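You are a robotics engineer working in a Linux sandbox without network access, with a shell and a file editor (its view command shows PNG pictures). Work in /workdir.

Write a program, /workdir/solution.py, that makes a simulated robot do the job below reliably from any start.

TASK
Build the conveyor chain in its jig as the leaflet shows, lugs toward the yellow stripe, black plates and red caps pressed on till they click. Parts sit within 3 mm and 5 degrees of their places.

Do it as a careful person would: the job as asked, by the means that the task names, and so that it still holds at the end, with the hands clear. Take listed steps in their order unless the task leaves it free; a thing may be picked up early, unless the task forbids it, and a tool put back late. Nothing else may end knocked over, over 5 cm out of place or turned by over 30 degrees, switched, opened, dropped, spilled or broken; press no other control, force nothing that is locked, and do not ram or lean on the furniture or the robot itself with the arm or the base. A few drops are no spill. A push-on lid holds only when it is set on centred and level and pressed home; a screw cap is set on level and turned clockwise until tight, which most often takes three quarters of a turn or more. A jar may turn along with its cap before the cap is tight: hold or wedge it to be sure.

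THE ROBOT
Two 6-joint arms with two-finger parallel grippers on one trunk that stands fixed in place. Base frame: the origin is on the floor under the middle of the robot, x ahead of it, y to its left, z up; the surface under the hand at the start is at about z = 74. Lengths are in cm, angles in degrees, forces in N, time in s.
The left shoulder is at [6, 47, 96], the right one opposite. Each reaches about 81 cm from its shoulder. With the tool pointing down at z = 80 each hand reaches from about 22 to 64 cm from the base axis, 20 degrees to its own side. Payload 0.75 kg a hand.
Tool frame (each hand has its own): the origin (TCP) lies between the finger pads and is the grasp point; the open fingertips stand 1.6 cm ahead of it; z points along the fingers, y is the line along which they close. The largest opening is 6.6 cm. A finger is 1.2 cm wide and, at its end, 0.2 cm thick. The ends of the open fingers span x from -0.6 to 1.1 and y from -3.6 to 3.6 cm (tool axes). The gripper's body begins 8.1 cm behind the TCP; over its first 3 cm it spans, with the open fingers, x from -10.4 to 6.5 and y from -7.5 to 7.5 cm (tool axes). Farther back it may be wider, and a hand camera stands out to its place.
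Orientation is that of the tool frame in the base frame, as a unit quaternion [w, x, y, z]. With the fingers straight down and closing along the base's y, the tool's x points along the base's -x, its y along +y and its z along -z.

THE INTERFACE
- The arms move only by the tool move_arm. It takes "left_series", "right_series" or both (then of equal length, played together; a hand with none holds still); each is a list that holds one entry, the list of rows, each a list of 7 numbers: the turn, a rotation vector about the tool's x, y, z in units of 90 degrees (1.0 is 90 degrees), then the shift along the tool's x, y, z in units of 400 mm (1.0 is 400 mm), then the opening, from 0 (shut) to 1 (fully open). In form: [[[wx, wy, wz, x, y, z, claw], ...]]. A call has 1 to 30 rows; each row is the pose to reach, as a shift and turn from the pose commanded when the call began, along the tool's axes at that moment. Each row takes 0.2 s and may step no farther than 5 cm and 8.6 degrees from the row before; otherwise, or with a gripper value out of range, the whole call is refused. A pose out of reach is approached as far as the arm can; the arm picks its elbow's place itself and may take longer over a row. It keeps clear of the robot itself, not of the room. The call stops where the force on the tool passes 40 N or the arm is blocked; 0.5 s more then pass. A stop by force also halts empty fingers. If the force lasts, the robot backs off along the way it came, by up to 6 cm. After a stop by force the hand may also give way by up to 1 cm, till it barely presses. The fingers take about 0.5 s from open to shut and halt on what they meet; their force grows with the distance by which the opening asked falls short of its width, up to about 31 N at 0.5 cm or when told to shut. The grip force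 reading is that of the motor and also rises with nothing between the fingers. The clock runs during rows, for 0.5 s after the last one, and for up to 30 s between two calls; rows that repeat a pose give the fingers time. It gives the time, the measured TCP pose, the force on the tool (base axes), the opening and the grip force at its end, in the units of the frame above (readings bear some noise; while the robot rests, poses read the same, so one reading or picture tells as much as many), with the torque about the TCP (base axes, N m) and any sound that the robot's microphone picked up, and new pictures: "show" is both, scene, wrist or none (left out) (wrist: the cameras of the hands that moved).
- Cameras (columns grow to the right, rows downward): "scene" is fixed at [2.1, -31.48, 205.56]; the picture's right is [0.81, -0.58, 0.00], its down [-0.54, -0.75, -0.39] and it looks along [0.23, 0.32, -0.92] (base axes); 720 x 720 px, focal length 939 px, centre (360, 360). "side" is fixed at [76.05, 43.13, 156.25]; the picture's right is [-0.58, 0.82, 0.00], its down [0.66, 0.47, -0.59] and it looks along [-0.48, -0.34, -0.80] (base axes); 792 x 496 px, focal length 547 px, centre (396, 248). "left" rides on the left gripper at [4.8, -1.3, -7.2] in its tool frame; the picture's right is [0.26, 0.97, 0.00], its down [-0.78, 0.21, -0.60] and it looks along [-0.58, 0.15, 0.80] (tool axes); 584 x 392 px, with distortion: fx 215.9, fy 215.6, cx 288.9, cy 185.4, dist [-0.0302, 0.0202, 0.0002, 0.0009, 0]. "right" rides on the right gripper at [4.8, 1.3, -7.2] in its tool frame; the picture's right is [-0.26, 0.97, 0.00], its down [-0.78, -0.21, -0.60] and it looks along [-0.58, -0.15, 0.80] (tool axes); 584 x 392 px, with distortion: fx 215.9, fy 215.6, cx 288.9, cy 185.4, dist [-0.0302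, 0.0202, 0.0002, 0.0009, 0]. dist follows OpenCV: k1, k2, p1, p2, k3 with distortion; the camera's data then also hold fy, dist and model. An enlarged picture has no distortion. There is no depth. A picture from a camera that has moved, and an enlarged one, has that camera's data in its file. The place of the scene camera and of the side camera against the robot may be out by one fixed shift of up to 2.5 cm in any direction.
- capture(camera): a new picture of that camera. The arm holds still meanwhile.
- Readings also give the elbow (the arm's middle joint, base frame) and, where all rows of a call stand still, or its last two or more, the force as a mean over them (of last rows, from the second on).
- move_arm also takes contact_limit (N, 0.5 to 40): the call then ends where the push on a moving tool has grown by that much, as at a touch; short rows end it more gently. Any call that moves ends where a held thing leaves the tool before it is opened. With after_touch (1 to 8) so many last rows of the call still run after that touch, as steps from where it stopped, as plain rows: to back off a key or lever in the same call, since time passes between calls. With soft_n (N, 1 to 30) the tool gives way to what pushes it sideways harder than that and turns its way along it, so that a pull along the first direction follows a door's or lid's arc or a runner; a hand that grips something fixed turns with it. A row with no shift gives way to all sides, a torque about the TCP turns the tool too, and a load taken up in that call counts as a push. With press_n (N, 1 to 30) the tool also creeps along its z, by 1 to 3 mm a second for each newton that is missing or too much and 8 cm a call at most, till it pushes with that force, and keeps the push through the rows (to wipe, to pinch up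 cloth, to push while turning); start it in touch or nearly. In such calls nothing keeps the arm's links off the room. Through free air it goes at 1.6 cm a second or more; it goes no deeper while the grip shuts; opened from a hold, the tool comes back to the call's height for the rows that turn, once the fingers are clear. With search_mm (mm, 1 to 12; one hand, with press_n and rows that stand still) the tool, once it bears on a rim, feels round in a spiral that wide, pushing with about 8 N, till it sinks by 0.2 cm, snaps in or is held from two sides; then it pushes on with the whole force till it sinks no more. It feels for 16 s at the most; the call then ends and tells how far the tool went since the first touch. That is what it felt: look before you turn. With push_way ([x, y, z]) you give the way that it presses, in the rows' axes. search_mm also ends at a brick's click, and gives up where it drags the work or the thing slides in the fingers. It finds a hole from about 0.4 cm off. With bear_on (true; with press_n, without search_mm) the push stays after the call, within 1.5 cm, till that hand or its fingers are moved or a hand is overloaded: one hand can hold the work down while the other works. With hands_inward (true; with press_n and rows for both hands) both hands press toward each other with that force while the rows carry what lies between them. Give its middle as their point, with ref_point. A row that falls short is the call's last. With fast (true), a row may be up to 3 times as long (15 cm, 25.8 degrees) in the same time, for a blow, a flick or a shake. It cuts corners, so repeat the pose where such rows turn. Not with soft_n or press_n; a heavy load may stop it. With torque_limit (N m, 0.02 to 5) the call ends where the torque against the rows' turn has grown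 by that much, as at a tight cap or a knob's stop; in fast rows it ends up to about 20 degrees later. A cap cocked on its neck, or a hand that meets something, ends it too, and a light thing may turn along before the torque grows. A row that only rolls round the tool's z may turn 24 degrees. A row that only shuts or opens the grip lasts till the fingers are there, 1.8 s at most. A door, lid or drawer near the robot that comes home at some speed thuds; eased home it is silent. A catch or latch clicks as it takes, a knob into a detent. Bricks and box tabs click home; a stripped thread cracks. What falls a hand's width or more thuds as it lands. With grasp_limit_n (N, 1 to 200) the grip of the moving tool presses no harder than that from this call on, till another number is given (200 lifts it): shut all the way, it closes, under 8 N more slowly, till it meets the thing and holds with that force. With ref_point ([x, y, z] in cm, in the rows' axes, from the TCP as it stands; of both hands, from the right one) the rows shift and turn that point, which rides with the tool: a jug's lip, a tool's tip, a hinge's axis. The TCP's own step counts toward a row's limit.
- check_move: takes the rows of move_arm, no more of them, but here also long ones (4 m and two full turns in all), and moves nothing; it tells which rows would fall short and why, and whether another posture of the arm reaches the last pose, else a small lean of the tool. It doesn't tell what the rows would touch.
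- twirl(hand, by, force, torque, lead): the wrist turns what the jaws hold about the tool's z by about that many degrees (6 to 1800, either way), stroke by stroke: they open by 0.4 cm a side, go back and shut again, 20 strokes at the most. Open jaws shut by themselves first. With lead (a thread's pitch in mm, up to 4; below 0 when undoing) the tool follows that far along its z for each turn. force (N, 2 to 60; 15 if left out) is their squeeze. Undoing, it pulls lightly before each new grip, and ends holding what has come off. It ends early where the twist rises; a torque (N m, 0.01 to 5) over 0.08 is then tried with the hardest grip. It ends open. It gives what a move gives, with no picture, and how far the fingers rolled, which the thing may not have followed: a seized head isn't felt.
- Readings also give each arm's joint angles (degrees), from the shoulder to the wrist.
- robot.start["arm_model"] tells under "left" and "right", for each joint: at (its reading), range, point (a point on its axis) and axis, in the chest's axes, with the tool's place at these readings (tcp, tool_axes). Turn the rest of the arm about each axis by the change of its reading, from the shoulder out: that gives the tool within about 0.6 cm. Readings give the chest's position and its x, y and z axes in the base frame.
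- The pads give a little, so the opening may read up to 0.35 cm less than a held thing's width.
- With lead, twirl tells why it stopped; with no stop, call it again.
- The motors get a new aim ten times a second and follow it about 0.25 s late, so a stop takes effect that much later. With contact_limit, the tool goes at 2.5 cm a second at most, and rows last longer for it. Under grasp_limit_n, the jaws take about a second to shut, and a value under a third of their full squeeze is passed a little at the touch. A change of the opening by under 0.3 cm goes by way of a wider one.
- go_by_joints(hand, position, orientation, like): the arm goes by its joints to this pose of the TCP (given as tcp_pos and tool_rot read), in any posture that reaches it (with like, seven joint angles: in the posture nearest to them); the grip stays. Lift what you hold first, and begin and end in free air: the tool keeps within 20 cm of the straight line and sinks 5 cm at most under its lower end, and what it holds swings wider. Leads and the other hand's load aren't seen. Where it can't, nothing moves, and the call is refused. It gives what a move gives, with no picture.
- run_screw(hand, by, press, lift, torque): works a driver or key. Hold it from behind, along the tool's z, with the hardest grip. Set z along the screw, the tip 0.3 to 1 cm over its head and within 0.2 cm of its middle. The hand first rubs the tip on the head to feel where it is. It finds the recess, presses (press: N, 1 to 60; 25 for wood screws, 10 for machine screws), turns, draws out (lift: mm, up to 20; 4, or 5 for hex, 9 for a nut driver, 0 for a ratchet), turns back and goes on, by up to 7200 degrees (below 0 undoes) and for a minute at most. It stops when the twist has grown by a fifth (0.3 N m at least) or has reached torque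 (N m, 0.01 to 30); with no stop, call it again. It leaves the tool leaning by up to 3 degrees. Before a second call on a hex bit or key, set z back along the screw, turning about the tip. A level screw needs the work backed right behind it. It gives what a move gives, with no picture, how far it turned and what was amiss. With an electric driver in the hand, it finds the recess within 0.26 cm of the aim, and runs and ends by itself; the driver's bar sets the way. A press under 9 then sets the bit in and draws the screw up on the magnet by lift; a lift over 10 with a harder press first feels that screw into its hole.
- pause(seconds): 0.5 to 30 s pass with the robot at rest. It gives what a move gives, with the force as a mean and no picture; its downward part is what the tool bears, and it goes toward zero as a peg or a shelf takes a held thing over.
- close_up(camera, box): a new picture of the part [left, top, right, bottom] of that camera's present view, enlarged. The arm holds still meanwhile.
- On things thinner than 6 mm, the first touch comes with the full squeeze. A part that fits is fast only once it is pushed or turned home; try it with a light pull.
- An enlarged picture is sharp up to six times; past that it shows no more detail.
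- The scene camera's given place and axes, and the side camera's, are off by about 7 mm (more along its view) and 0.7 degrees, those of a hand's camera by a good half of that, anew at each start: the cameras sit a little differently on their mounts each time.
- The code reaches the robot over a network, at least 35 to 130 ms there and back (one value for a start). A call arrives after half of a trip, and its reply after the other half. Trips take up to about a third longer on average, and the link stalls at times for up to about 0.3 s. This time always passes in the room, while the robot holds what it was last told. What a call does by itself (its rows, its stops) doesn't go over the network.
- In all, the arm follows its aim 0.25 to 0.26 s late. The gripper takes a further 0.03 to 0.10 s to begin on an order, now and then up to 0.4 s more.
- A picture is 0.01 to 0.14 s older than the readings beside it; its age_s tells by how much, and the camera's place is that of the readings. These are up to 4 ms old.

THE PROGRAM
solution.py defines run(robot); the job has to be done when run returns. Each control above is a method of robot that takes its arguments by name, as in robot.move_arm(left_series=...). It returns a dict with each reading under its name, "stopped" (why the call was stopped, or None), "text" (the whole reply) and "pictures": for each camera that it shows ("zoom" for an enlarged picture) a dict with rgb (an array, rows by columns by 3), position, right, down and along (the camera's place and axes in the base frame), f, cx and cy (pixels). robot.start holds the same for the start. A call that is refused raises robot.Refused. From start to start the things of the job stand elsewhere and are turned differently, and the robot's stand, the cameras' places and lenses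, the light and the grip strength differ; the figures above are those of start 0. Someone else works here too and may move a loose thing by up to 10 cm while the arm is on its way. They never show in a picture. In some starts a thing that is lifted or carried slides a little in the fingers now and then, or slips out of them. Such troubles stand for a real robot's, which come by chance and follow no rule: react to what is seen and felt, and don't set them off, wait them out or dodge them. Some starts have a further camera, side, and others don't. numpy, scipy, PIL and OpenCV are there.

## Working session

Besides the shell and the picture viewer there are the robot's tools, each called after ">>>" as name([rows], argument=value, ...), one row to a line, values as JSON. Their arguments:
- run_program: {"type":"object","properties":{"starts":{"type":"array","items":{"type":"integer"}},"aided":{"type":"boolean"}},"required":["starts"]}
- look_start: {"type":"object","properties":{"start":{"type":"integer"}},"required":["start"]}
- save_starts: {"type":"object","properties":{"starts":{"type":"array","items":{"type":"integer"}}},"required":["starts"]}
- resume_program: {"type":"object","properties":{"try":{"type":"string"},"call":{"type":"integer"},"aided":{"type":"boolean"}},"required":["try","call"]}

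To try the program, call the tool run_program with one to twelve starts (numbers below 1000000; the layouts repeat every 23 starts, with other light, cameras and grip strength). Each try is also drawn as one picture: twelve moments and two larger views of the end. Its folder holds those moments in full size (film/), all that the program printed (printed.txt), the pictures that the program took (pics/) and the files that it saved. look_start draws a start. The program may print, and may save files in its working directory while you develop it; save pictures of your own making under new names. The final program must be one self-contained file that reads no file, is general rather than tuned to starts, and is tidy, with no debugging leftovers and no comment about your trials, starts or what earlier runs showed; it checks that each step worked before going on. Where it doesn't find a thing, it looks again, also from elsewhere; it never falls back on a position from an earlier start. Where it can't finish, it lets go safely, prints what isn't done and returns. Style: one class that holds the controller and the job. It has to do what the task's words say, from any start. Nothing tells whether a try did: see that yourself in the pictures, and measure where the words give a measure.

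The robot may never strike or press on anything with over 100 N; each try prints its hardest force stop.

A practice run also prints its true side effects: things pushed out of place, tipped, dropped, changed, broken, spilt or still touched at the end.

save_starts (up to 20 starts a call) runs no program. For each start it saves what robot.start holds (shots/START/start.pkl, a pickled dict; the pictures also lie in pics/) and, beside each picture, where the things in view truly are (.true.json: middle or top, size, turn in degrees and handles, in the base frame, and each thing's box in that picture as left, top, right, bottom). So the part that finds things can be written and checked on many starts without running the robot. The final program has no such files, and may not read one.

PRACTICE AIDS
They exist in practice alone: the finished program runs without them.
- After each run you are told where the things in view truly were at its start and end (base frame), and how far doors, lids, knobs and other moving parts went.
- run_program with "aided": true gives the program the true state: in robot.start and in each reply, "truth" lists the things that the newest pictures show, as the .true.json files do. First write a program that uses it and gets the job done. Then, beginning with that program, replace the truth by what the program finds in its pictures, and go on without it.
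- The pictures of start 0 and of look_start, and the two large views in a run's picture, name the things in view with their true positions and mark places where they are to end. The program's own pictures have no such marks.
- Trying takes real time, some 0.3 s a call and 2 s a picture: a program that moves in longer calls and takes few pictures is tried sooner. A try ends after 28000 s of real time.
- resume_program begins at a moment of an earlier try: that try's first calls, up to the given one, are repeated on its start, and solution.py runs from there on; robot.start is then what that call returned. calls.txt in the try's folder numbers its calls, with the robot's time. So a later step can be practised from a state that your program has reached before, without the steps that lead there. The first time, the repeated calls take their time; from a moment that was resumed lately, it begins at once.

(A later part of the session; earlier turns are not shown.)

View /workdir/tmp/a.jpg

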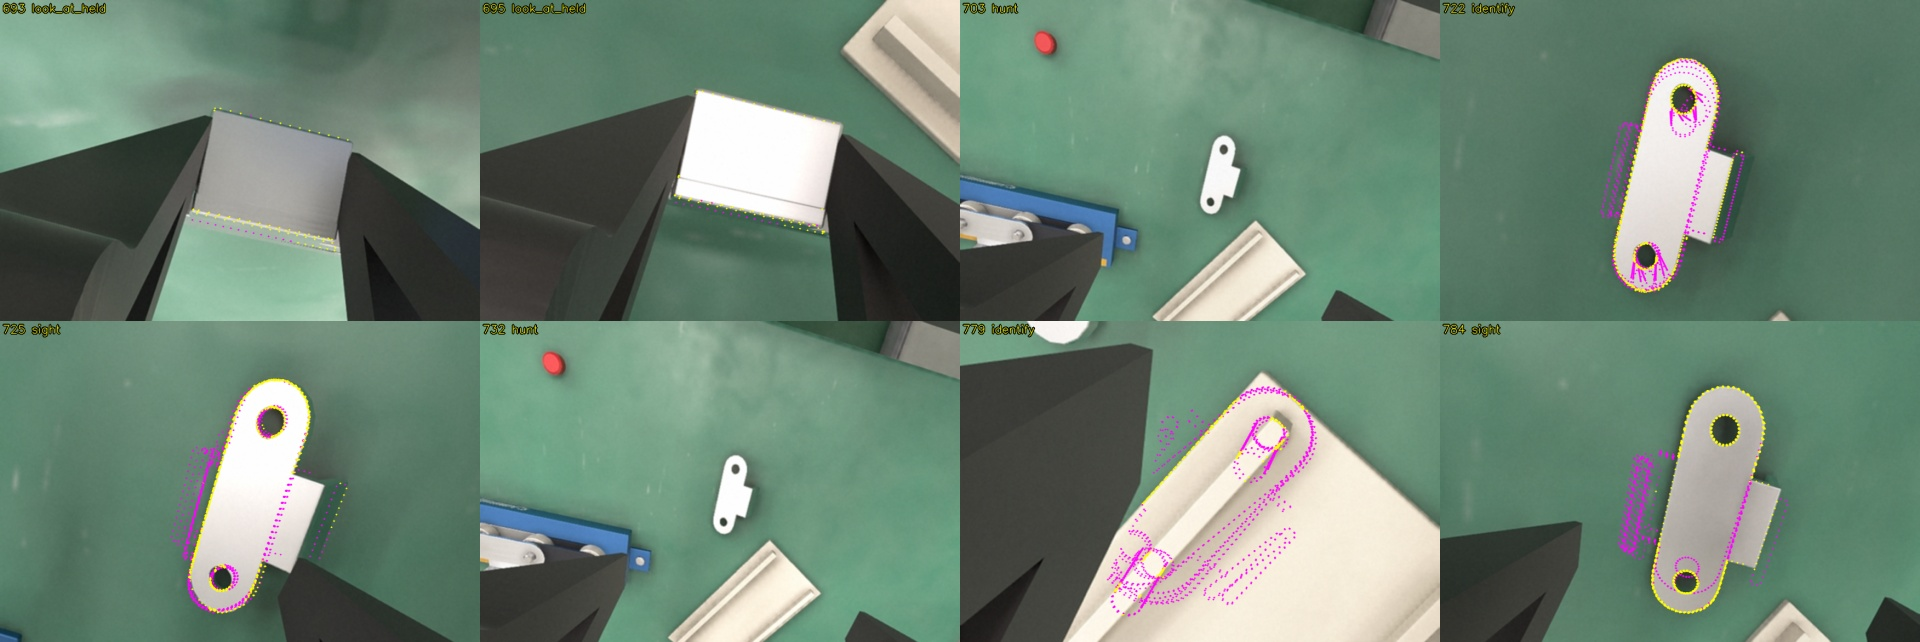

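```bash
cd /workdir; cat tools/lib.py | head -80; cat mk mkfinal; sed -n 1,186p src/40_fit.py; grep -n "TIPPED\|TILTS" src/*
```

```text
import pickle,glob,sys,time,json,os
for f in sorted(glob.glob('/workdir/src/*.py')): exec(compile(open(f).read(),f,'exec')) if not os.path.basename(f)[0] in '6789' else None
exec(''.join(open(f).read() for f in sorted(glob.glob('/workdir/src/[6-9]*.py'))))
KINDS = (PIN_LINK, BUSH_LINK, ROLLER, BLACK_PLATE, LUG_PLATE, CAP, TRAY)
sys.path.insert(0,'/workdir/tools')
from mont import mont
np.set_printoptions(suppress=True,linewidth=200,precision=2)
def fmt(T): return '(%.2f %.2f %.2f y%.1f t%.1f)' % (*T[:3, 3], yaw_of(T), tilt_of(T))
def fg(g): return '<%.1f %.1f %.1f | %.2f %.2f %.2f>' % (*np.degrees(g[:3]), *g[3:])
class Run:
    def __init__(s,name):
        s.dir=glob.glob('/workdir/runs/'+name.replace(':','_start')+('' if ':' in name else '*'))[0];s.log=pickle.load(open(s.dir+'/log.pkl','rb'))
        F=sorted(glob.glob(s.dir+'/pics/*zoom.png'),key=lambda f:int(f.split('/')[-1].split('_')[0]));P=[l for l in s.log if l['what']=='pic']
        if len(F)!=len(P): print('pics',len(F),'logged',len(P))
        s.pics={l['n']:dict(l,file=f) for l,f in zip(P,F)}
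        for l in P:
            f=s.dir+'/p%d.jpg'%l['n']
            if os.path.exists(f): s.pics[l['n']]=dict(l,file=f)
    def pic(s,n):
        l=s.pics[n];p=new_picture(dict(rgb=cv2.imread(l['file'])[...,::-1],f=l['f'],cx=l['centre'][0]+.5,cy=l['centre'][1]+.5),l['camera']);p.l=l;p.n=n;p.tool=l['camera']@inv(l['eye']);return p
    def fits(s,n): return [l for l in s.log if l['what']=='fit' and l['n']==n]
def draw(p,items,hiders=(),s=1.5,im=None):
    if im is None: im=cv2.resize(np.clip(p.rgb,0,255).astype(np.uint8)[...,::-1],None,fx=s,fy=s,interpolation=cv2.INTER_CUBIC)
    for sh,T in items:
        v=visible_edges(sh,T,p,hiders)
        if not len(v.index): continue
        o,w=edges_near(p,v,3);h=(w*np.exp(-.5*(o/1.1)**2)).max(1)
        for u,k in zip(v.pixels,h): cv2.circle(im,tuple(int(round(x*16)) for x in (u+.5)*s-.5),16,(0,255,255) if k>.4 else (255,0,255),-1,cv2.LINE_AA,4)
    return im
def label(im,t,at=(4,22),c=(0,255,255),k=.7): cv2.putText(im,t,tuple(map(int,at)),0,k,(0,0,0),4);cv2.putText(im,t,tuple(map(int,at)),0,k,c,1,cv2.LINE_AA);return im
def calib(build,par,free,pics,Ts,doubt,hid=None,its=(10,8,6,4,3,3,2,2),sig=0.3):
    """build(par[,pic]) -> shape; each picture has its own pose with prior covariance doubt"""
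    par=dict(par);p0=dict(par);Ts=list(Ts);G=list(Ts);n=len(free);W=inv(doubt)
    for width in its:
        H=np.zeros((n+6*len(pics),)*2);g=np.zeros(len(H));sc=[];cache={}
        for i,(p,T) in enumerate(zip(pics,Ts)):
            a=(p.key,) if build.__code__.co_argcount>1 else ()
            if a not in cache: cache[a]=(build(SimpleNamespace(**par),*a),[build(SimpleNamespace(**{**par,k:par[k]+1e-5}),*a) for k in free])
            sh,shs=cache[a]
            v=visible_edges(sh,T,p,hid[i] if hid else ());o,w=edges_near(p,v,max(width,3));eye=carry(inv(T),p.camera[:3,3])
            Jp=np.array([((project(p,carry(T,all_edges(s2,eye)[0][v.index]))-v.pixels)*v.normals).sum(1)/1e-5 for s2 in shs]).T
            Jp[np.abs(Jp)>1000]=0
            Jm=np.c_[Jp,edge_rates(p,v,T[:3,3])];vt=w**2*np.exp(-.5*(o/(width/2.2))**2);vt/=vt.sum(1,keepdims=True)+.15
            ix=np.r_[np.arange(n),n+6*i+np.arange(6)];H[np.ix_(ix,ix)]+=Jm.T@(Jm*vt.sum(1)[:,None]);g[ix]+=Jm.T@(vt*o).sum(1)
            H[np.ix_(ix[n:],ix[n:])]+=W;g[ix[n:]]-=W@gap(T,G[i])
            sc.append((w*np.exp(-.5*(o/1.1)**2)).max(1).mean())
        H[range(n),range(n)]+=1/sig**2;g[:n]-=np.array([par[k]-p0[k] for k in free])/sig**2
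        d=np.linalg.solve(H,g)
        for k,x in zip(free,d): par[k]+=x
        Ts=[nudged(T,d[n+6*i:n+6*i+6],T[:3,3]) for i,T in enumerate(Ts)]
    sd=np.sqrt(np.diag(inv(H)))
    print(' '.join('%s=%.3f(%.3f)'%(k,par[k],s) for k,s in zip(free,sd)),'score',np.round(sc,2))
    return par,Ts
def scene_of(p):
    """assembly shape and hiders for a logged picture"""
    l=p.l;job=ChainBuilder.__new__(ChainBuilder);job.built=SEATS[:l['built']]
    hid=solids_at(fingers_shape(l['width']),p.tool)
    if l['held']: hid=hid+solids_at(KIND[l['held'][0]].shape,p.tool@l['held'][1])
    return job.assembly(),hid
KIND={k.name:k for k in KINDS}
import io
def job_at(run,n):
    S=pickle.load(open('/workdir/runs/'+run.replace(':','_start')+'/states.pkl','rb'));n=max(k for k in S if k<=n)
    K=list(KINDS)+list(SEATS)+[g for k in KINDS for g in k.grasps]+[g for k in KINDS for g in k.righting]
    class U(pickle.Unpickler):
        def persistent_load(s,i): return K[i]
    job=ChainBuilder.__new__(ChainBuilder);job.__dict__.update(U(io.BytesIO(S[n])).load());return job
def dbg(*a): pass
#!/bin/sh
cd /workdir; cat src/*.py tools/dev.py $1 > solution.py
#!/bin/sh
cd /workdir; cat src/*.py | grep -v -E '^\s*dbg\(' > solution.py
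python3 - <<'P'
import ast,re,builtins
s=open('/workdir/solution.py').read(); t=ast.parse(s)
print('lines',s.count('\n'),'long',[i+1 for i,l in enumerate(s.split('\n')) if len(l)>120],'dbg',len(re.findall(r'\b(dbg|fmt|fg|STATE)\b',s)))
names=set(re.findall(r'[A-Za-z_]\w*',s))
defs=[n.name for n in ast.walk(t) if isinstance(n,(ast.FunctionDef,ast.ClassDef))]+[x.id for n in t.body if isinstance(n,ast.Assign) for x in ast.walk(n.targets[0]) if isinstance(x,ast.Name)]+[a.asname or a.name for n in t.body if isinstance(n,(ast.Import,ast.ImportFrom)) for a in n.names]
print('unused',[d for d in defs if len(re.findall(r'\b'+d+r'\b',s))<2])
stored={n.id for n in ast.walk(t) if isinstance(n,ast.Name) and isinstance(n.ctx,ast.Store)}|{n.arg for n in ast.walk(t) if isinstance(n,ast.arg)}|set(defs)|set(dir(builtins))
print('undefined',{n.id for n in ast.walk(t) if isinstance(n,ast.Name)}-stored)
for f in ast.walk(t):
    if isinstance(f,ast.FunctionDef):
        st={n.id for n in ast.walk(f) if isinstance(n,ast.Name) and isinstance(n.ctx,ast.Store)}|{a.arg for a in f.args.args}
        ld={n.id for n in ast.walk(f) if isinstance(n,ast.Name) and isinstance(n.ctx,ast.Load)}
        if st-ld-{'_'}: print('unused local',f.name,st-ld-{'_'})
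P
# ---------------------------------------------------------------- fitting models to pictures

def new_picture(shot, camera):
    """An undistorted picture whose camera has the given pose."""
    rgb = cv2.GaussianBlur(shot["rgb"].astype(np.float32), (0, 0), 0.7)
    return SimpleNamespace(rgb=rgb, f=shot["f"], centre=np.array([shot["cx"], shot["cy"]]) - 0.5,
                           size=np.array(rgb.shape[1::-1]), camera=camera)


def camera_of(shot):
    axes = np.array([shot["right"], shot["down"], shot["along"]]).T
    return pose(shot["position"], Rotation.from_matrix(axes).as_matrix())


def project(picture, points):
    local = (np.asarray(points) - picture.camera[:3, 3]) @ picture.camera[:3, :3]
    return local[..., :2] / np.maximum(local[..., 2:], 0.1) * picture.f + picture.centre


def sample(image, pixels):
    pixels = pixels.astype(np.float32)
    return cv2.remap(image, pixels[..., 0], pixels[..., 1], cv2.INTER_LINEAR, borderMode=cv2.BORDER_REPLICATE)


def hidden(points, eye, solids, margin):
    """Which points have a solid, grown by the margin, between them and the eye."""
    out = np.zeros(len(points), bool)
    for planes, _ in solids:
        start = points @ planes[:, :3].T + planes[:, 3] - margin
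        rate = planes[:, :3] @ eye + planes[:, 3] - margin - start
        cross = -start / np.where(np.abs(rate) < 1e-9, 1e-9, rate)
        enter = np.where(rate < 0, cross, 0).max(1, initial=0)
        leave = np.where(rate >= 0, cross, 1).min(1, initial=1)
        out |= enter < leave
    return out


def all_edges(shape, eye):
    """Points, tangents, outward directions, cues and lifts of a shape's edges, seen from an eye in its frame."""
    points, tangent, face, other = (shape.edges[:, k:k + 3] for k in (0, 3, 6, 9))
    sight = unit(eye - points)
    facing = ((sight * face).sum(1) > 0).astype(int) + ((sight * other).sum(1) > 0)
    cues = np.choose(facing, [NONE, shape.edges[:, 12], shape.edges[:, 13]])
    parts = [(points, tangent, np.cross(tangent, face), cues, shape.edges[:, 14])]
    axis, radius = shape.rods[:, :3], shape.rods[:, 3:4]
    level = (eye - axis) * [1, 1, 0]
    lean = np.minimum(radius / (norm(level, axis=1, keepdims=True) + 1e-9), 1)
    for side in (-1, 1):
        out = unit(level) * lean + side * np.cross(UP, unit(level)) * np.sqrt(1 - lean ** 2)
        parts.append((axis + out * radius, np.tile(UP, (len(axis), 1)), out,
                      shape.rods[:, 4] * (lean[:, 0] < 0.5), np.zeros(len(axis))))
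    return [np.concatenate(column) for column in zip(*parts)]


def visible_edges(shape, frame, picture, hiders=()):
    """The edge samples of a shape that show in a picture, with their pixels and outward normals."""
    eye = picture.camera[:3, 3]
    own_eye = carry(inv(frame), eye)
    own, tangent, out, cues, lift = all_edges(shape, own_eye)
    cues = (WHEN_TIPPED if tilt_of(frame) > TIPPED else WHEN_UPRIGHT)[cues.astype(int)]
    points = carry(frame, own)
    pixels = project(picture, points)
    index = np.flatnonzero((cues > 0) & (pixels > 3).all(1) & (pixels < picture.size - 4).all(1))
    index = index[~hidden(own[index] + np.outer(lift[index], UP), own_eye, shape.solids, -0.02)]
    index = index[~hidden(points[index], eye, hiders, 0.06)]
    along = unit(project(picture, carry(frame, own[index] + 0.01 * tangent[index])) - pixels[index])
    away = project(picture, carry(frame, own[index] + 0.01 * out[index])) - pixels[index]
    normals = along[:, ::-1] * [1, -1]
    normals *= np.where((normals * away).sum(1) < 0, -1, 1)[:, None]
    return SimpleNamespace(index=index, points=points[index], pixels=pixels[index], normals=normals, cues=cues[index])


def edge_worth(inner, outer, cues):
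    """The size of a colour step, and from 0 to 1 how well it suits the cue."""
    size = norm(outer - inner, axis=-1)
    change = np.log((outer + 12) / (inner + 12))
    contrast = norm(change, axis=-1)
    agreement = np.where(cues == ANY, 1, (change * CUES[cues]).sum(-1) / (contrast + 1e-6))
    worth = np.clip(agreement * 3, 0, 1) * contrast ** 2 / (contrast ** 2 + 0.01) * size ** 2 / (size ** 2 + 30)
    return size, worth


def edges_near(picture, seen, reach):
    """For each sample, the offsets along its normal and the worth of the best few edges within reach."""
    steps = np.arange(-reach - 2, reach + 3)
    line = seen.pixels[:, None] + steps[None, :, None] * seen.normals[:, None]
    along = (seen.normals[:, ::-1] * [1, -1])[:, None]
    profile = sum(sample(picture.rgb, line + k * along) for k in (-1.2, 0, 1.2)) / 3
    size, worth = edge_worth(profile[:, :-2], profile[:, 2:], seen.cues[:, None])
    before, here, after = size[:, :-2], size[:, 1:-1], size[:, 2:]
    worth = worth[:, 1:-1] * ((here >= before) & (here > after))
    offsets = steps[2:-2] + np.clip(0.5 * (after - before) / np.maximum(2 * here - before - after, 1e-6), -0.5, 0.5)
    best = np.argsort(-worth, axis=1)[:, :5]
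    return np.take_along_axis(offsets, best, 1), np.take_along_axis(worth, best, 1)


def burnt_out(picture, seen):
    """Which samples have pure white on both sides, where no edge can show."""
    return sample(picture.rgb, seen.pixels + np.multiply.outer((-2, 2), seen.normals)).mean(2).min(0) > BURNT_OUT


def edge_rates(picture, seen, pivot):
    """Pixels by which each sample moves along its normal for a unit turn about the pivot or a unit shift."""
    local = (seen.points - picture.camera[:3, 3]) @ picture.camera[:3, :3]
    rate = np.c_[seen.normals, -(seen.normals * local[:, :2]).sum(1) / local[:, 2]] * picture.f / local[:, 2:]
    rate = rate @ picture.camera[:3, :3].T
    return np.c_[np.cross(seen.points - pivot, rate), rate]


def fit(shape, guess, pictures, doubt, reach=8, hiders=(), pivot=None, start=None):
    """Moves a shape from the guess, which has the given doubt about the pivot, onto the pictures' edges.

    Gives its pose, the share of its visible edges that were found, their count, and the information
    that the pictures hold about the pose.
    """
    pivot = guess[:3, 3] if pivot is None else pivot
    frame = guess if start is None else start
    prior = inv(doubt)
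    found = SimpleNamespace(pose=frame, score=0.0, count=0, information=np.zeros((6, 6)))
    for width in (reach, max(reach // 2, 3), 3):
        views = [(picture, visible_edges(shape, frame, picture, hiders)) for picture in pictures]
        views = [(picture, seen) for picture, seen in views if len(seen.index)]
        if not views:
            return found
        at = carry(frame @ inv(guess), pivot)
        so_far = np.r_[gap(frame, guess)[:3], at - pivot]
        offsets, worth = map(np.vstack, zip(*[edges_near(picture, seen, width) for picture, seen in views]))
        rates = np.vstack([edge_rates(picture, seen, at) for picture, seen in views])
        step = np.zeros(6)
        for blur in np.geomspace(width / 2, max(width / 8, 0.7), 8):
            misses = offsets - (rates @ step)[:, None]
            votes = worth ** 2 * np.exp(-0.5 * (misses / blur) ** 2)
            votes /= votes.sum(1, keepdims=True) + 0.15
            noise = EDGE_NOISE ** 2 + blur ** 2
            information = rates.T @ (rates * votes.sum(1)[:, None]) / noise
            step = np.linalg.solve(information + prior, rates.T @ (votes * offsets).sum(1) / noise - prior @ so_far)
        frame = nudged(frame, step, at)
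    hits = (worth * np.exp(-0.5 * ((offsets - (rates @ step)[:, None]) / 1.1) ** 2)).max(1)
    count = len(hits) - 0.7 * (1 - hits) @ np.hstack([burnt_out(picture, seen) for picture, seen in views])
    return SimpleNamespace(pose=frame, score=hits.sum() / count, count=count, information=information)


def merit(found):
    """By how many samples a fit has more edges than chance would give it."""
    return (found.score - 0.4) * found.count


def better(expected, other):
    """The expected fit, unless the other is clearly better."""
    return other if other.score > expected.score + 0.12 else expected


def slide(shape, guess, picture, reach, hiders=(), yaws=(0,)):
    """The guess, turned by one of the yaws and slid across the view by up to reach pixels, where it suits best."""
    stride = max(1.5, reach / 14)
    soft = cv2.GaussianBlur(picture.rgb, (0, 0), 0.5 * stride)
    ticks = np.arange(-reach, reach + 0.1, stride)
    shifts = np.stack(np.meshgrid(ticks, ticks), -1).reshape(-1, 2)
    best, frame = -1.0, guess
    for yaw in yaws:
        turned = nudged(guess, np.r_[UP * np.radians(yaw), 0, 0, 0], guess[:3, 3])
        seen = visible_edges(shape, turned, picture, hiders)
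        if len(seen.index) < 10:
            continue
        some = slice(None, None, len(seen.index) // 160 + 1)
        spots, across = seen.pixels[some, None] + shifts, seen.normals[some, None] * stride
        worth = edge_worth(sample(soft, spots - across), sample(soft, spots + across), seen.cues[some, None])[1]
        scores = (worth ** 2).mean(0) * (1 - 0.1 * (shifts ** 2).sum(1) / reach ** 2)
        if scores.max() > best:
            best = scores.max()
            middle = seen.pixels.mean(0) - picture.centre
            rays = unit(np.c_[[middle, middle + shifts[scores.argmax()]], [picture.f] * 2]) @ picture.camera[:3, :3].T
            frame = nudged(turned, np.r_[np.cross(*rays), 0, 0, 0], picture.camera[:3, 3])
    return frame


def fit_in_both(shape, guess, pictures, hiders):
    """Fits a shape to the first of two pictures, takes its distance from the second, and gives the fit to each."""
    frame = fit(shape, guess, pictures[:1], spread(10, 1), 16, hiders[0]).pose
    ray = unit(frame[:3, 3] - pictures[0].camera[:3, 3])
    starts = [shifted(frame, ray * step) for step in np.arange(-3, 3.1, 0.75)]
    fits = [fit(shape, start, pictures, spread(6, 0.5), 14, sum(hiders, [])) for start in starts]
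    frame = fit(shape, max(fits, key=lambda one: one.score).pose, pictures, spread(6, 0.5), 10, sum(hiders, [])).pose
    return [fit(shape, frame, [picture], spread(0.5, 0.1), 12, some) for picture, some in zip(pictures, hiders)]


src/00_head.py:23:TIPPED = 50
src/20_shape.py:9:WHEN_TIPPED = np.array([NONE, ANY, DARK, ANY, RED, BLUE, YELLOW, ANY])
src/40_fit.py:60:    cues = (WHEN_TIPPED if tilt_of(frame) > TIPPED else WHEN_UPRIGHT)[cues.astype(int)]
src/60_class.py:7:TILTS = np.radians([(0, 0, 0), (0, -8, 0), (0, 8, 0), (0, -17, 0), (0, 17, 0), (-12, 0, 0), (12, 0, 0)])
src/65_scan.py:147:        for tilt in TILTS if part.kind.radius > 2 else TILTS[:1]:
src/70_plan.py:64:        tipped = tilt_of(part.pose) > TIPPED and kind.righting
```

```bash
cd /workdir; cat src/45_search.py; grep -n "def lug_plate_shape" -A16 src/30_parts.py; nproc; grep -l "NOTE found" runs/0[34]*/log.txt | while read f; do grep -E "PLAN lug plate" $f | grep -E "False False" | cut -c1-150 | sed "s|^|$f |"; done | head -30
```

```text
# ---------------------------------------------------------------- searching pictures for outlines

def turned_outlines(frame, points, normals, cues, swing, weight=1.0):
    """An outline in pixels at each of many yaws, with its pose and the row, column, sector and cue of each sample."""
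    angles = np.degrees(np.arctan2(normals[:, 1], normals[:, 0]))
    count = int(np.radians(swing) * norm(points, axis=1).max() * 0.8) + 1
    outlines = []
    for yaw in np.linspace(-swing, swing, count, endpoint=False):
        samples = np.c_[carry(pose(yaw=yaw), points)[:, :2], np.rint((angles + yaw) / 30) % 12, cues]
        outlines.append(SimpleNamespace(pose=pose(yaw=yaw) @ frame, samples=samples.round().astype(int), weight=weight))
    return outlines


def level_template(height, scale, swing, *lines):
    """Level lines, each (corners, cue), to be sought at that many pixels a cm, turned by up to `swing` either way."""
    shape = new_shape()
    for corners, cue in lines:
        add_rim(shape, corners, 0, (cue, cue), 7 / scale)
    edges = shape.edges
    outlines = turned_outlines(pose(-UP * height), edges[:, :3] * scale, edges[:, 9:11], edges[:, 12], swing)
    return SimpleNamespace(plane=pose(UP * (TABLE + height)), scale=scale, outlines=outlines, tumbled=False)


def tumbled_template(kind, spot, eye):
    """The outlines that a part near a spot shows to the eye, in all the ways that it can lie."""
    scale, distance, plane = 14 / np.sqrt(kind.radius), norm(eye - spot), pose(spot, tipping(UP, eye - spot))
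    view = SimpleNamespace(camera=pose(UP * distance, np.diag([1, -1, -1])), f=scale * distance,
                           centre=np.array([99, 99]), size=np.array([199, 199]))
    usual = len(visible_edges(kind.shape, np.eye(4), view).index)
    outlines = []
    for roll, pitch in np.radians(list(product(range(0, 360, 15), range(-60, 61, 15) if kind.radius > 2 else [0]))):
        frame = pose(axes=turn((0, pitch, 0)) @ turn((roll, 0, 0))) @ pose(-kind.middle)
        seen = visible_edges(kind.shape, frame, view)
        some = np.linspace(0, len(seen.index) - 1, 50).astype(int)
        points = np.c_[(seen.pixels[some] - view.centre) * [1, -1], np.zeros(50)]
        outlines += turned_outlines(frame, points, seen.normals[some] * [1, -1], seen.cues[some],
                                    90 if len(kind.turns) == 2 else 180, (len(seen.index) / usual) ** 0.3)
    outlines = [outline for outline in outlines if tilt_of(plane @ outline.pose) <= kind.tips]
    return SimpleNamespace(plane=plane, scale=scale, outlines=outlines, tumbled=True)


def part_coloured(rgb):
    """From 0 to 1, how far a colour is grey or red."""
    red, green, blue = np.moveaxis(np.log(rgb + 12), -1, 0)
    return np.clip(2.5 - 5 * np.maximum(np.maximum(green, blue) - red, green - blue), 0, 1)


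def edge_maps(template, picture, points, masks):
    """For each of twelve directions and each cue, how well an edge shows near each point of a grid."""
    eye, pixels = picture.camera[:3, 3], project(picture, points)
    shown = ((pixels > 0) & (pixels < picture.size - 1)).all(-1)
    shown[shown] = ~hidden(2 * points[shown] - eye, eye, masks, 0.2)
    plan = cv2.GaussianBlur(sample(picture.rgb, pixels), (0, 0), 0.7)
    grid = np.indices(shown.shape)[::-1].transpose(1, 2, 0)
    sides = [sample(plan, grid - across) for across in circle(1.2, 12)[:, 1::-1]]
    strongest = np.max([norm(sides[k] - sides[k + 6], axis=-1) for k in range(6)], axis=0) + 1e-6
    maps = {}
    for sector, cue in product(range(12), np.unique([outline.samples[:, 3] for outline in template.outlines])):
        size, worth = edge_worth(sides[sector], sides[sector - 6], cue)
        worth *= np.clip(size / strongest * 4 - 2.5, 0, 1)
        if template.tumbled:
            worth *= part_coloured(sides[sector])
        elif cue == ANY:
            worth = np.maximum(worth, 0.5 * (plan.mean(2) > BURNT_OUT))
        maps[sector, cue] = cv2.GaussianBlur(cv2.dilate(np.float32(worth * shown), np.ones((3, 3))), (0, 0), 1.0)
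    return maps


def search(template, picture, area, least, masks=()):
    """Yields the likely poses of a template's outlines within an area of its plane, best first."""
    margin = int(max(np.abs(outline.samples[:, :2]).max() for outline in template.outlines))
    rows, columns = size = (np.ptp(area, axis=0) * template.scale).astype(int)
    ticks = [low + np.arange(-margin, count + margin) / template.scale for low, count in zip(area[0], size)]
    points = carry(template.plane, np.stack(np.broadcast_arrays(ticks[0][:, None], ticks[1], 0), -1))
    maps = edge_maps(template, picture, points, masks)
    best, which = np.zeros(size, np.float32), np.zeros(size, int)
    for index, outline in enumerate(template.outlines):
        total = np.zeros_like(best)
        for row, column, sector, cue in (outline.samples + (margin, margin, 0, 0)).tolist():
            total += maps[sector, cue][row:row + rows, column:column + columns]
        total *= outline.weight / len(outline.samples)
        which[total > best] = index
        best = np.maximum(best, total)
    while best.max() > least:
        row, column = least_at(-best)
        place = pose((ticks[0][row + margin], ticks[1][column + margin], 0))
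        yield template.plane @ place @ template.outlines[which[row, column]].pose
        cv2.circle(best, (int(column), int(row)), max(12, margin // 2), 0, -1)


43:def lug_plate_shape():
44-    shape = new_shape()
45-    add_prism(shape, OUTLINE, 0, SHEET, (ANY, ANY), MIRROR)
46-    for x in ENDS:
47-        add_mouth(shape, x, 0.428)
48-        add_rim(shape, circle(0.428, 24)[:, :2] + [x, 0], SHEET, (ANY, ANY), wall=-1)
49-    add_prism(shape, oblong(-1.38, 1.38, 1.0, 2.18), 0, SHEET + 0.03)
50-    add_prism(shape, oblong(-1.38, 1.38, 1.85, 2.18), 0, 1.98, (ANY, ANY), MIRROR)
51-    add_line(shape, (1.38, 1.25, SHEET), (1.38, 1.85, SHEET), UP, (1, 0, 0), (ANY, ANY))
52-    add_line(shape, (-1.38, 1.85, SHEET), (-1.38, 1.25, SHEET), UP, (-1, 0, 0), (ANY, ANY))
53-    return shape
54-
55-
56-def cap_shape():
57-    shape = bore_shape()
58-    add_turned(shape, 0, [(0.75, 0, RED, NONE), (0.75, 1.01, RED, ANY), (0.6, 1.17, RED, NONE),
59-                          (0, 1.17, NONE, NONE)], 0.08)
2
runs/035_start163/log.txt [755] PLAN lug plate [3, 4] left cost 39.8 (17.66 58.41 77.15 y96.6 t95.8) tool (18.89 60.97 79.13 y-0.5 t51.1) w 2.76 4.359999999999999 False False
runs/035_start163/log.txt [758] PLAN lug plate [3, 4] left cost 39.8 (17.66 58.41 77.15 y96.6 t95.8) tool (18.89 60.97 79.13 y-0.5 t51.1) w 2.76 4.359999999999999 False False
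runs/035_start163/log.txt [761] PLAN lug plate [3, 4] left cost 39.8 (17.66 58.41 77.15 y96.6 t95.8) tool (18.89 60.97 79.13 y-0.5 t51.1) w 2.76 4.359999999999999 False False
runs/035_start163/log.txt [764] PLAN lug plate [3, 4] left cost 39.8 (17.66 58.41 77.15 y96.6 t95.8) tool (18.89 60.97 79.13 y-0.5 t51.1) w 2.76 4.359999999999999 False False
runs/035_start163/log.txt [767] PLAN lug plate [3, 4] left cost 39.8 (17.66 58.41 77.15 y96.6 t95.8) tool (18.89 60.97 79.13 y-0.5 t51.1) w 2.76 4.359999999999999 False False
runs/035_start163/log.txt [770] PLAN lug plate [3, 4] left cost 39.8 (17.66 58.41 77.15 y96.6 t95.8) tool (18.89 60.97 79.13 y-0.5 t51.1) w 2.76 4.359999999999999 False False
runs/035_start163/log.txt [773] PLAN lug plate [3, 4] left cost 39.8 (17.66 58.41 77.15 y96.6 t95.8) tool (18.89 60.97 79.13 y-0.5 t51.1) w 2.76 4.359999999999999 False False
runs/035_start163/log.txt [776] PLAN lug plate [3, 4] left cost 39.8 (17.66 58.41 77.15 y96.6 t95.8) tool (18.89 60.97 79.13 y-0.5 t51.1) w 2.76 4.359999999999999 False False
runs/035_start163/log.txt [779] PLAN lug plate [3, 4] left cost 39.8 (17.66 58.41 77.15 y96.6 t95.8) tool (18.89 60.97 79.13 y-0.5 t51.1) w 2.76 4.359999999999999 False False
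runs/035_start163/log.txt [782] PLAN lug plate [3, 4] left cost 39.8 (17.66 58.41 77.15 y96.6 t95.8) tool (18.89 60.97 79.13 y-0.5 t51.1) w 2.76 4.359999999999999 False False
runs/035_start163/log.txt [785] PLAN lug plate [3, 4] left cost 39.8 (17.66 58.41 77.15 y96.6 t95.8) tool (18.89 60.97 79.13 y-0.5 t51.1) w 2.76 4.359999999999999 False False
runs/035_start163/log.txt [788] PLAN lug plate [3, 4] left cost 39.8 (17.66 58.41 77.15 y96.6 t95.8) tool (18.89 60.97 79.13 y-0.5 t51.1) w 2.76 4.359999999999999 False False
runs/035_start163/log.txt [791] PLAN lug plate [3, 4] left cost 39.8 (17.66 58.41 77.15 y96.6 t95.8) tool (18.89 60.97 79.13 y-0.5 t51.1) w 2.76 4.359999999999999 False False
runs/035_start163/log.txt [794] PLAN lug plate [3, 4] left cost 39.8 (17.66 58.41 77.15 y96.6 t95.8) tool (18.89 60.97 79.13 y-0.5 t51.1) w 2.76 4.359999999999999 False False
runs/035_start163/log.txt [797] PLAN lug plate [3, 4] left cost 39.8 (17.66 58.41 77.15 y96.6 t95.8) tool (18.89 60.97 79.13 y-0.5 t51.1) w 2.76 4.359999999999999 False False
runs/035_start174/log.txt [735] PLAN lug plate [1, 2] left cost 13.9 (47.09 15.19 78.34 y89.4 t176.9) tool (49.53 15.17 78.70 y179.2 t16.9) w 2.76 3.46 False False
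runs/035_start174/log.txt [749] PLAN lug plate [1, 2] left cost 13.0 (47.06 15.11 78.38 y-90.7 t179.7) tool (44.05 15.15 78.20 y179.0 t50.2) w 2.76 3.46 False False
runs/035_start174/log.txt [753] PLAN lug plate [1, 2] left cost 17.8 (47.10 15.12 78.45 y89.1 t178.9) tool (49.35 15.08 78.70 y-1.0 t10.8) w 2.76 3.46 False False
runs/035_start174/log.txt [767] PLAN lug plate [1, 2] left cost 18.9 (47.08 15.15 78.40 y89.4 t177.5) tool (49.53 15.12 78.73 y179.5 t17.6) w 2.76 3.46 False False
runs/035_start174/log.txt [771] PLAN lug plate [1, 2] left cost 15.9 (47.09 15.11 78.40 y-90.7 t179.4) tool (44.08 15.15 78.21 y179.0 t50.6) w 2.76 3.46 False False
runs/035_start174/log.txt [773] PLAN lug plate [1, 2] left cost 21.1 (47.04 15.07 78.44 y89.7 t179.2) tool (49.28 15.06 78.69 y179.8 t10.7) w 2.76 3.46 False False
runs/035_start174/log.txt [775] PLAN lug plate [1, 2] left cost 16.1 (47.07 15.10 78.41 y-91.5 t178.3) tool (44.07 15.19 78.21 y176.6 t50.8) w 2.76 3.46 False False
runs/035_start174/log.txt [777] PLAN lug plate [1, 2] left cost 20.5 (47.03 15.07 78.41 y89.5 t178.8) tool (49.26 15.05 78.73 y179.5 t8.8) w 2.76 3.46 False False
runs/035_start174/log.txt [779] PLAN lug plate [1, 2] left cost 16.0 (47.07 15.11 78.43 y-91.3 t178.5) tool (44.07 15.18 78.22 y177.1 t50.9) w 2.76 3.46 False False
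runs/035_start174/log.txt [781] PLAN lug plate [1, 2] left cost 21.2 (47.03 15.10 78.41 y89.5 t179.8) tool (49.28 15.08 78.68 y179.5 t10.2) w 2.76 3.46 False False
runs/035_start174/log.txt [783] PLAN lug plate [1, 2] left cost 15.6 (47.06 15.13 78.41 y-90.6 t179.1) tool (44.05 15.16 78.20 y179.3 t50.9) w 2.76 3.46 False False
runs/035_start174/log.txt [785] PLAN lug plate [1, 2] left cost 21.1 (47.04 15.10 78.41 y89.1 t179.0) tool (49.49 15.06 78.66 y178.9 t19.4) w 2.76 3.46 False False
runs/035_start174/log.txt [787] PLAN lug plate [1, 2] left cost 16.0 (47.09 15.10 78.38 y-90.6 t179.5) tool (44.08 15.13 78.19 y179.4 t50.5) w 2.76 3.46 False False
runs/035_start174/log.txt [789] PLAN lug plate [1, 2] left cost 20.9 (47.04 15.12 78.40 y89.1 t179.0) tool (49.50 15.09 78.64 y178.8 t19.6) w 2.76 3.46 False False
runs/035_start174/log.txt [791] PLAN lug plate [1, 2] left cost 16.2 (47.11 15.08 78.41 y-91.2 t179.0) tool (44.10 15.14 78.22 y177.9 t50.6) w 2.76 3.46 False False
```

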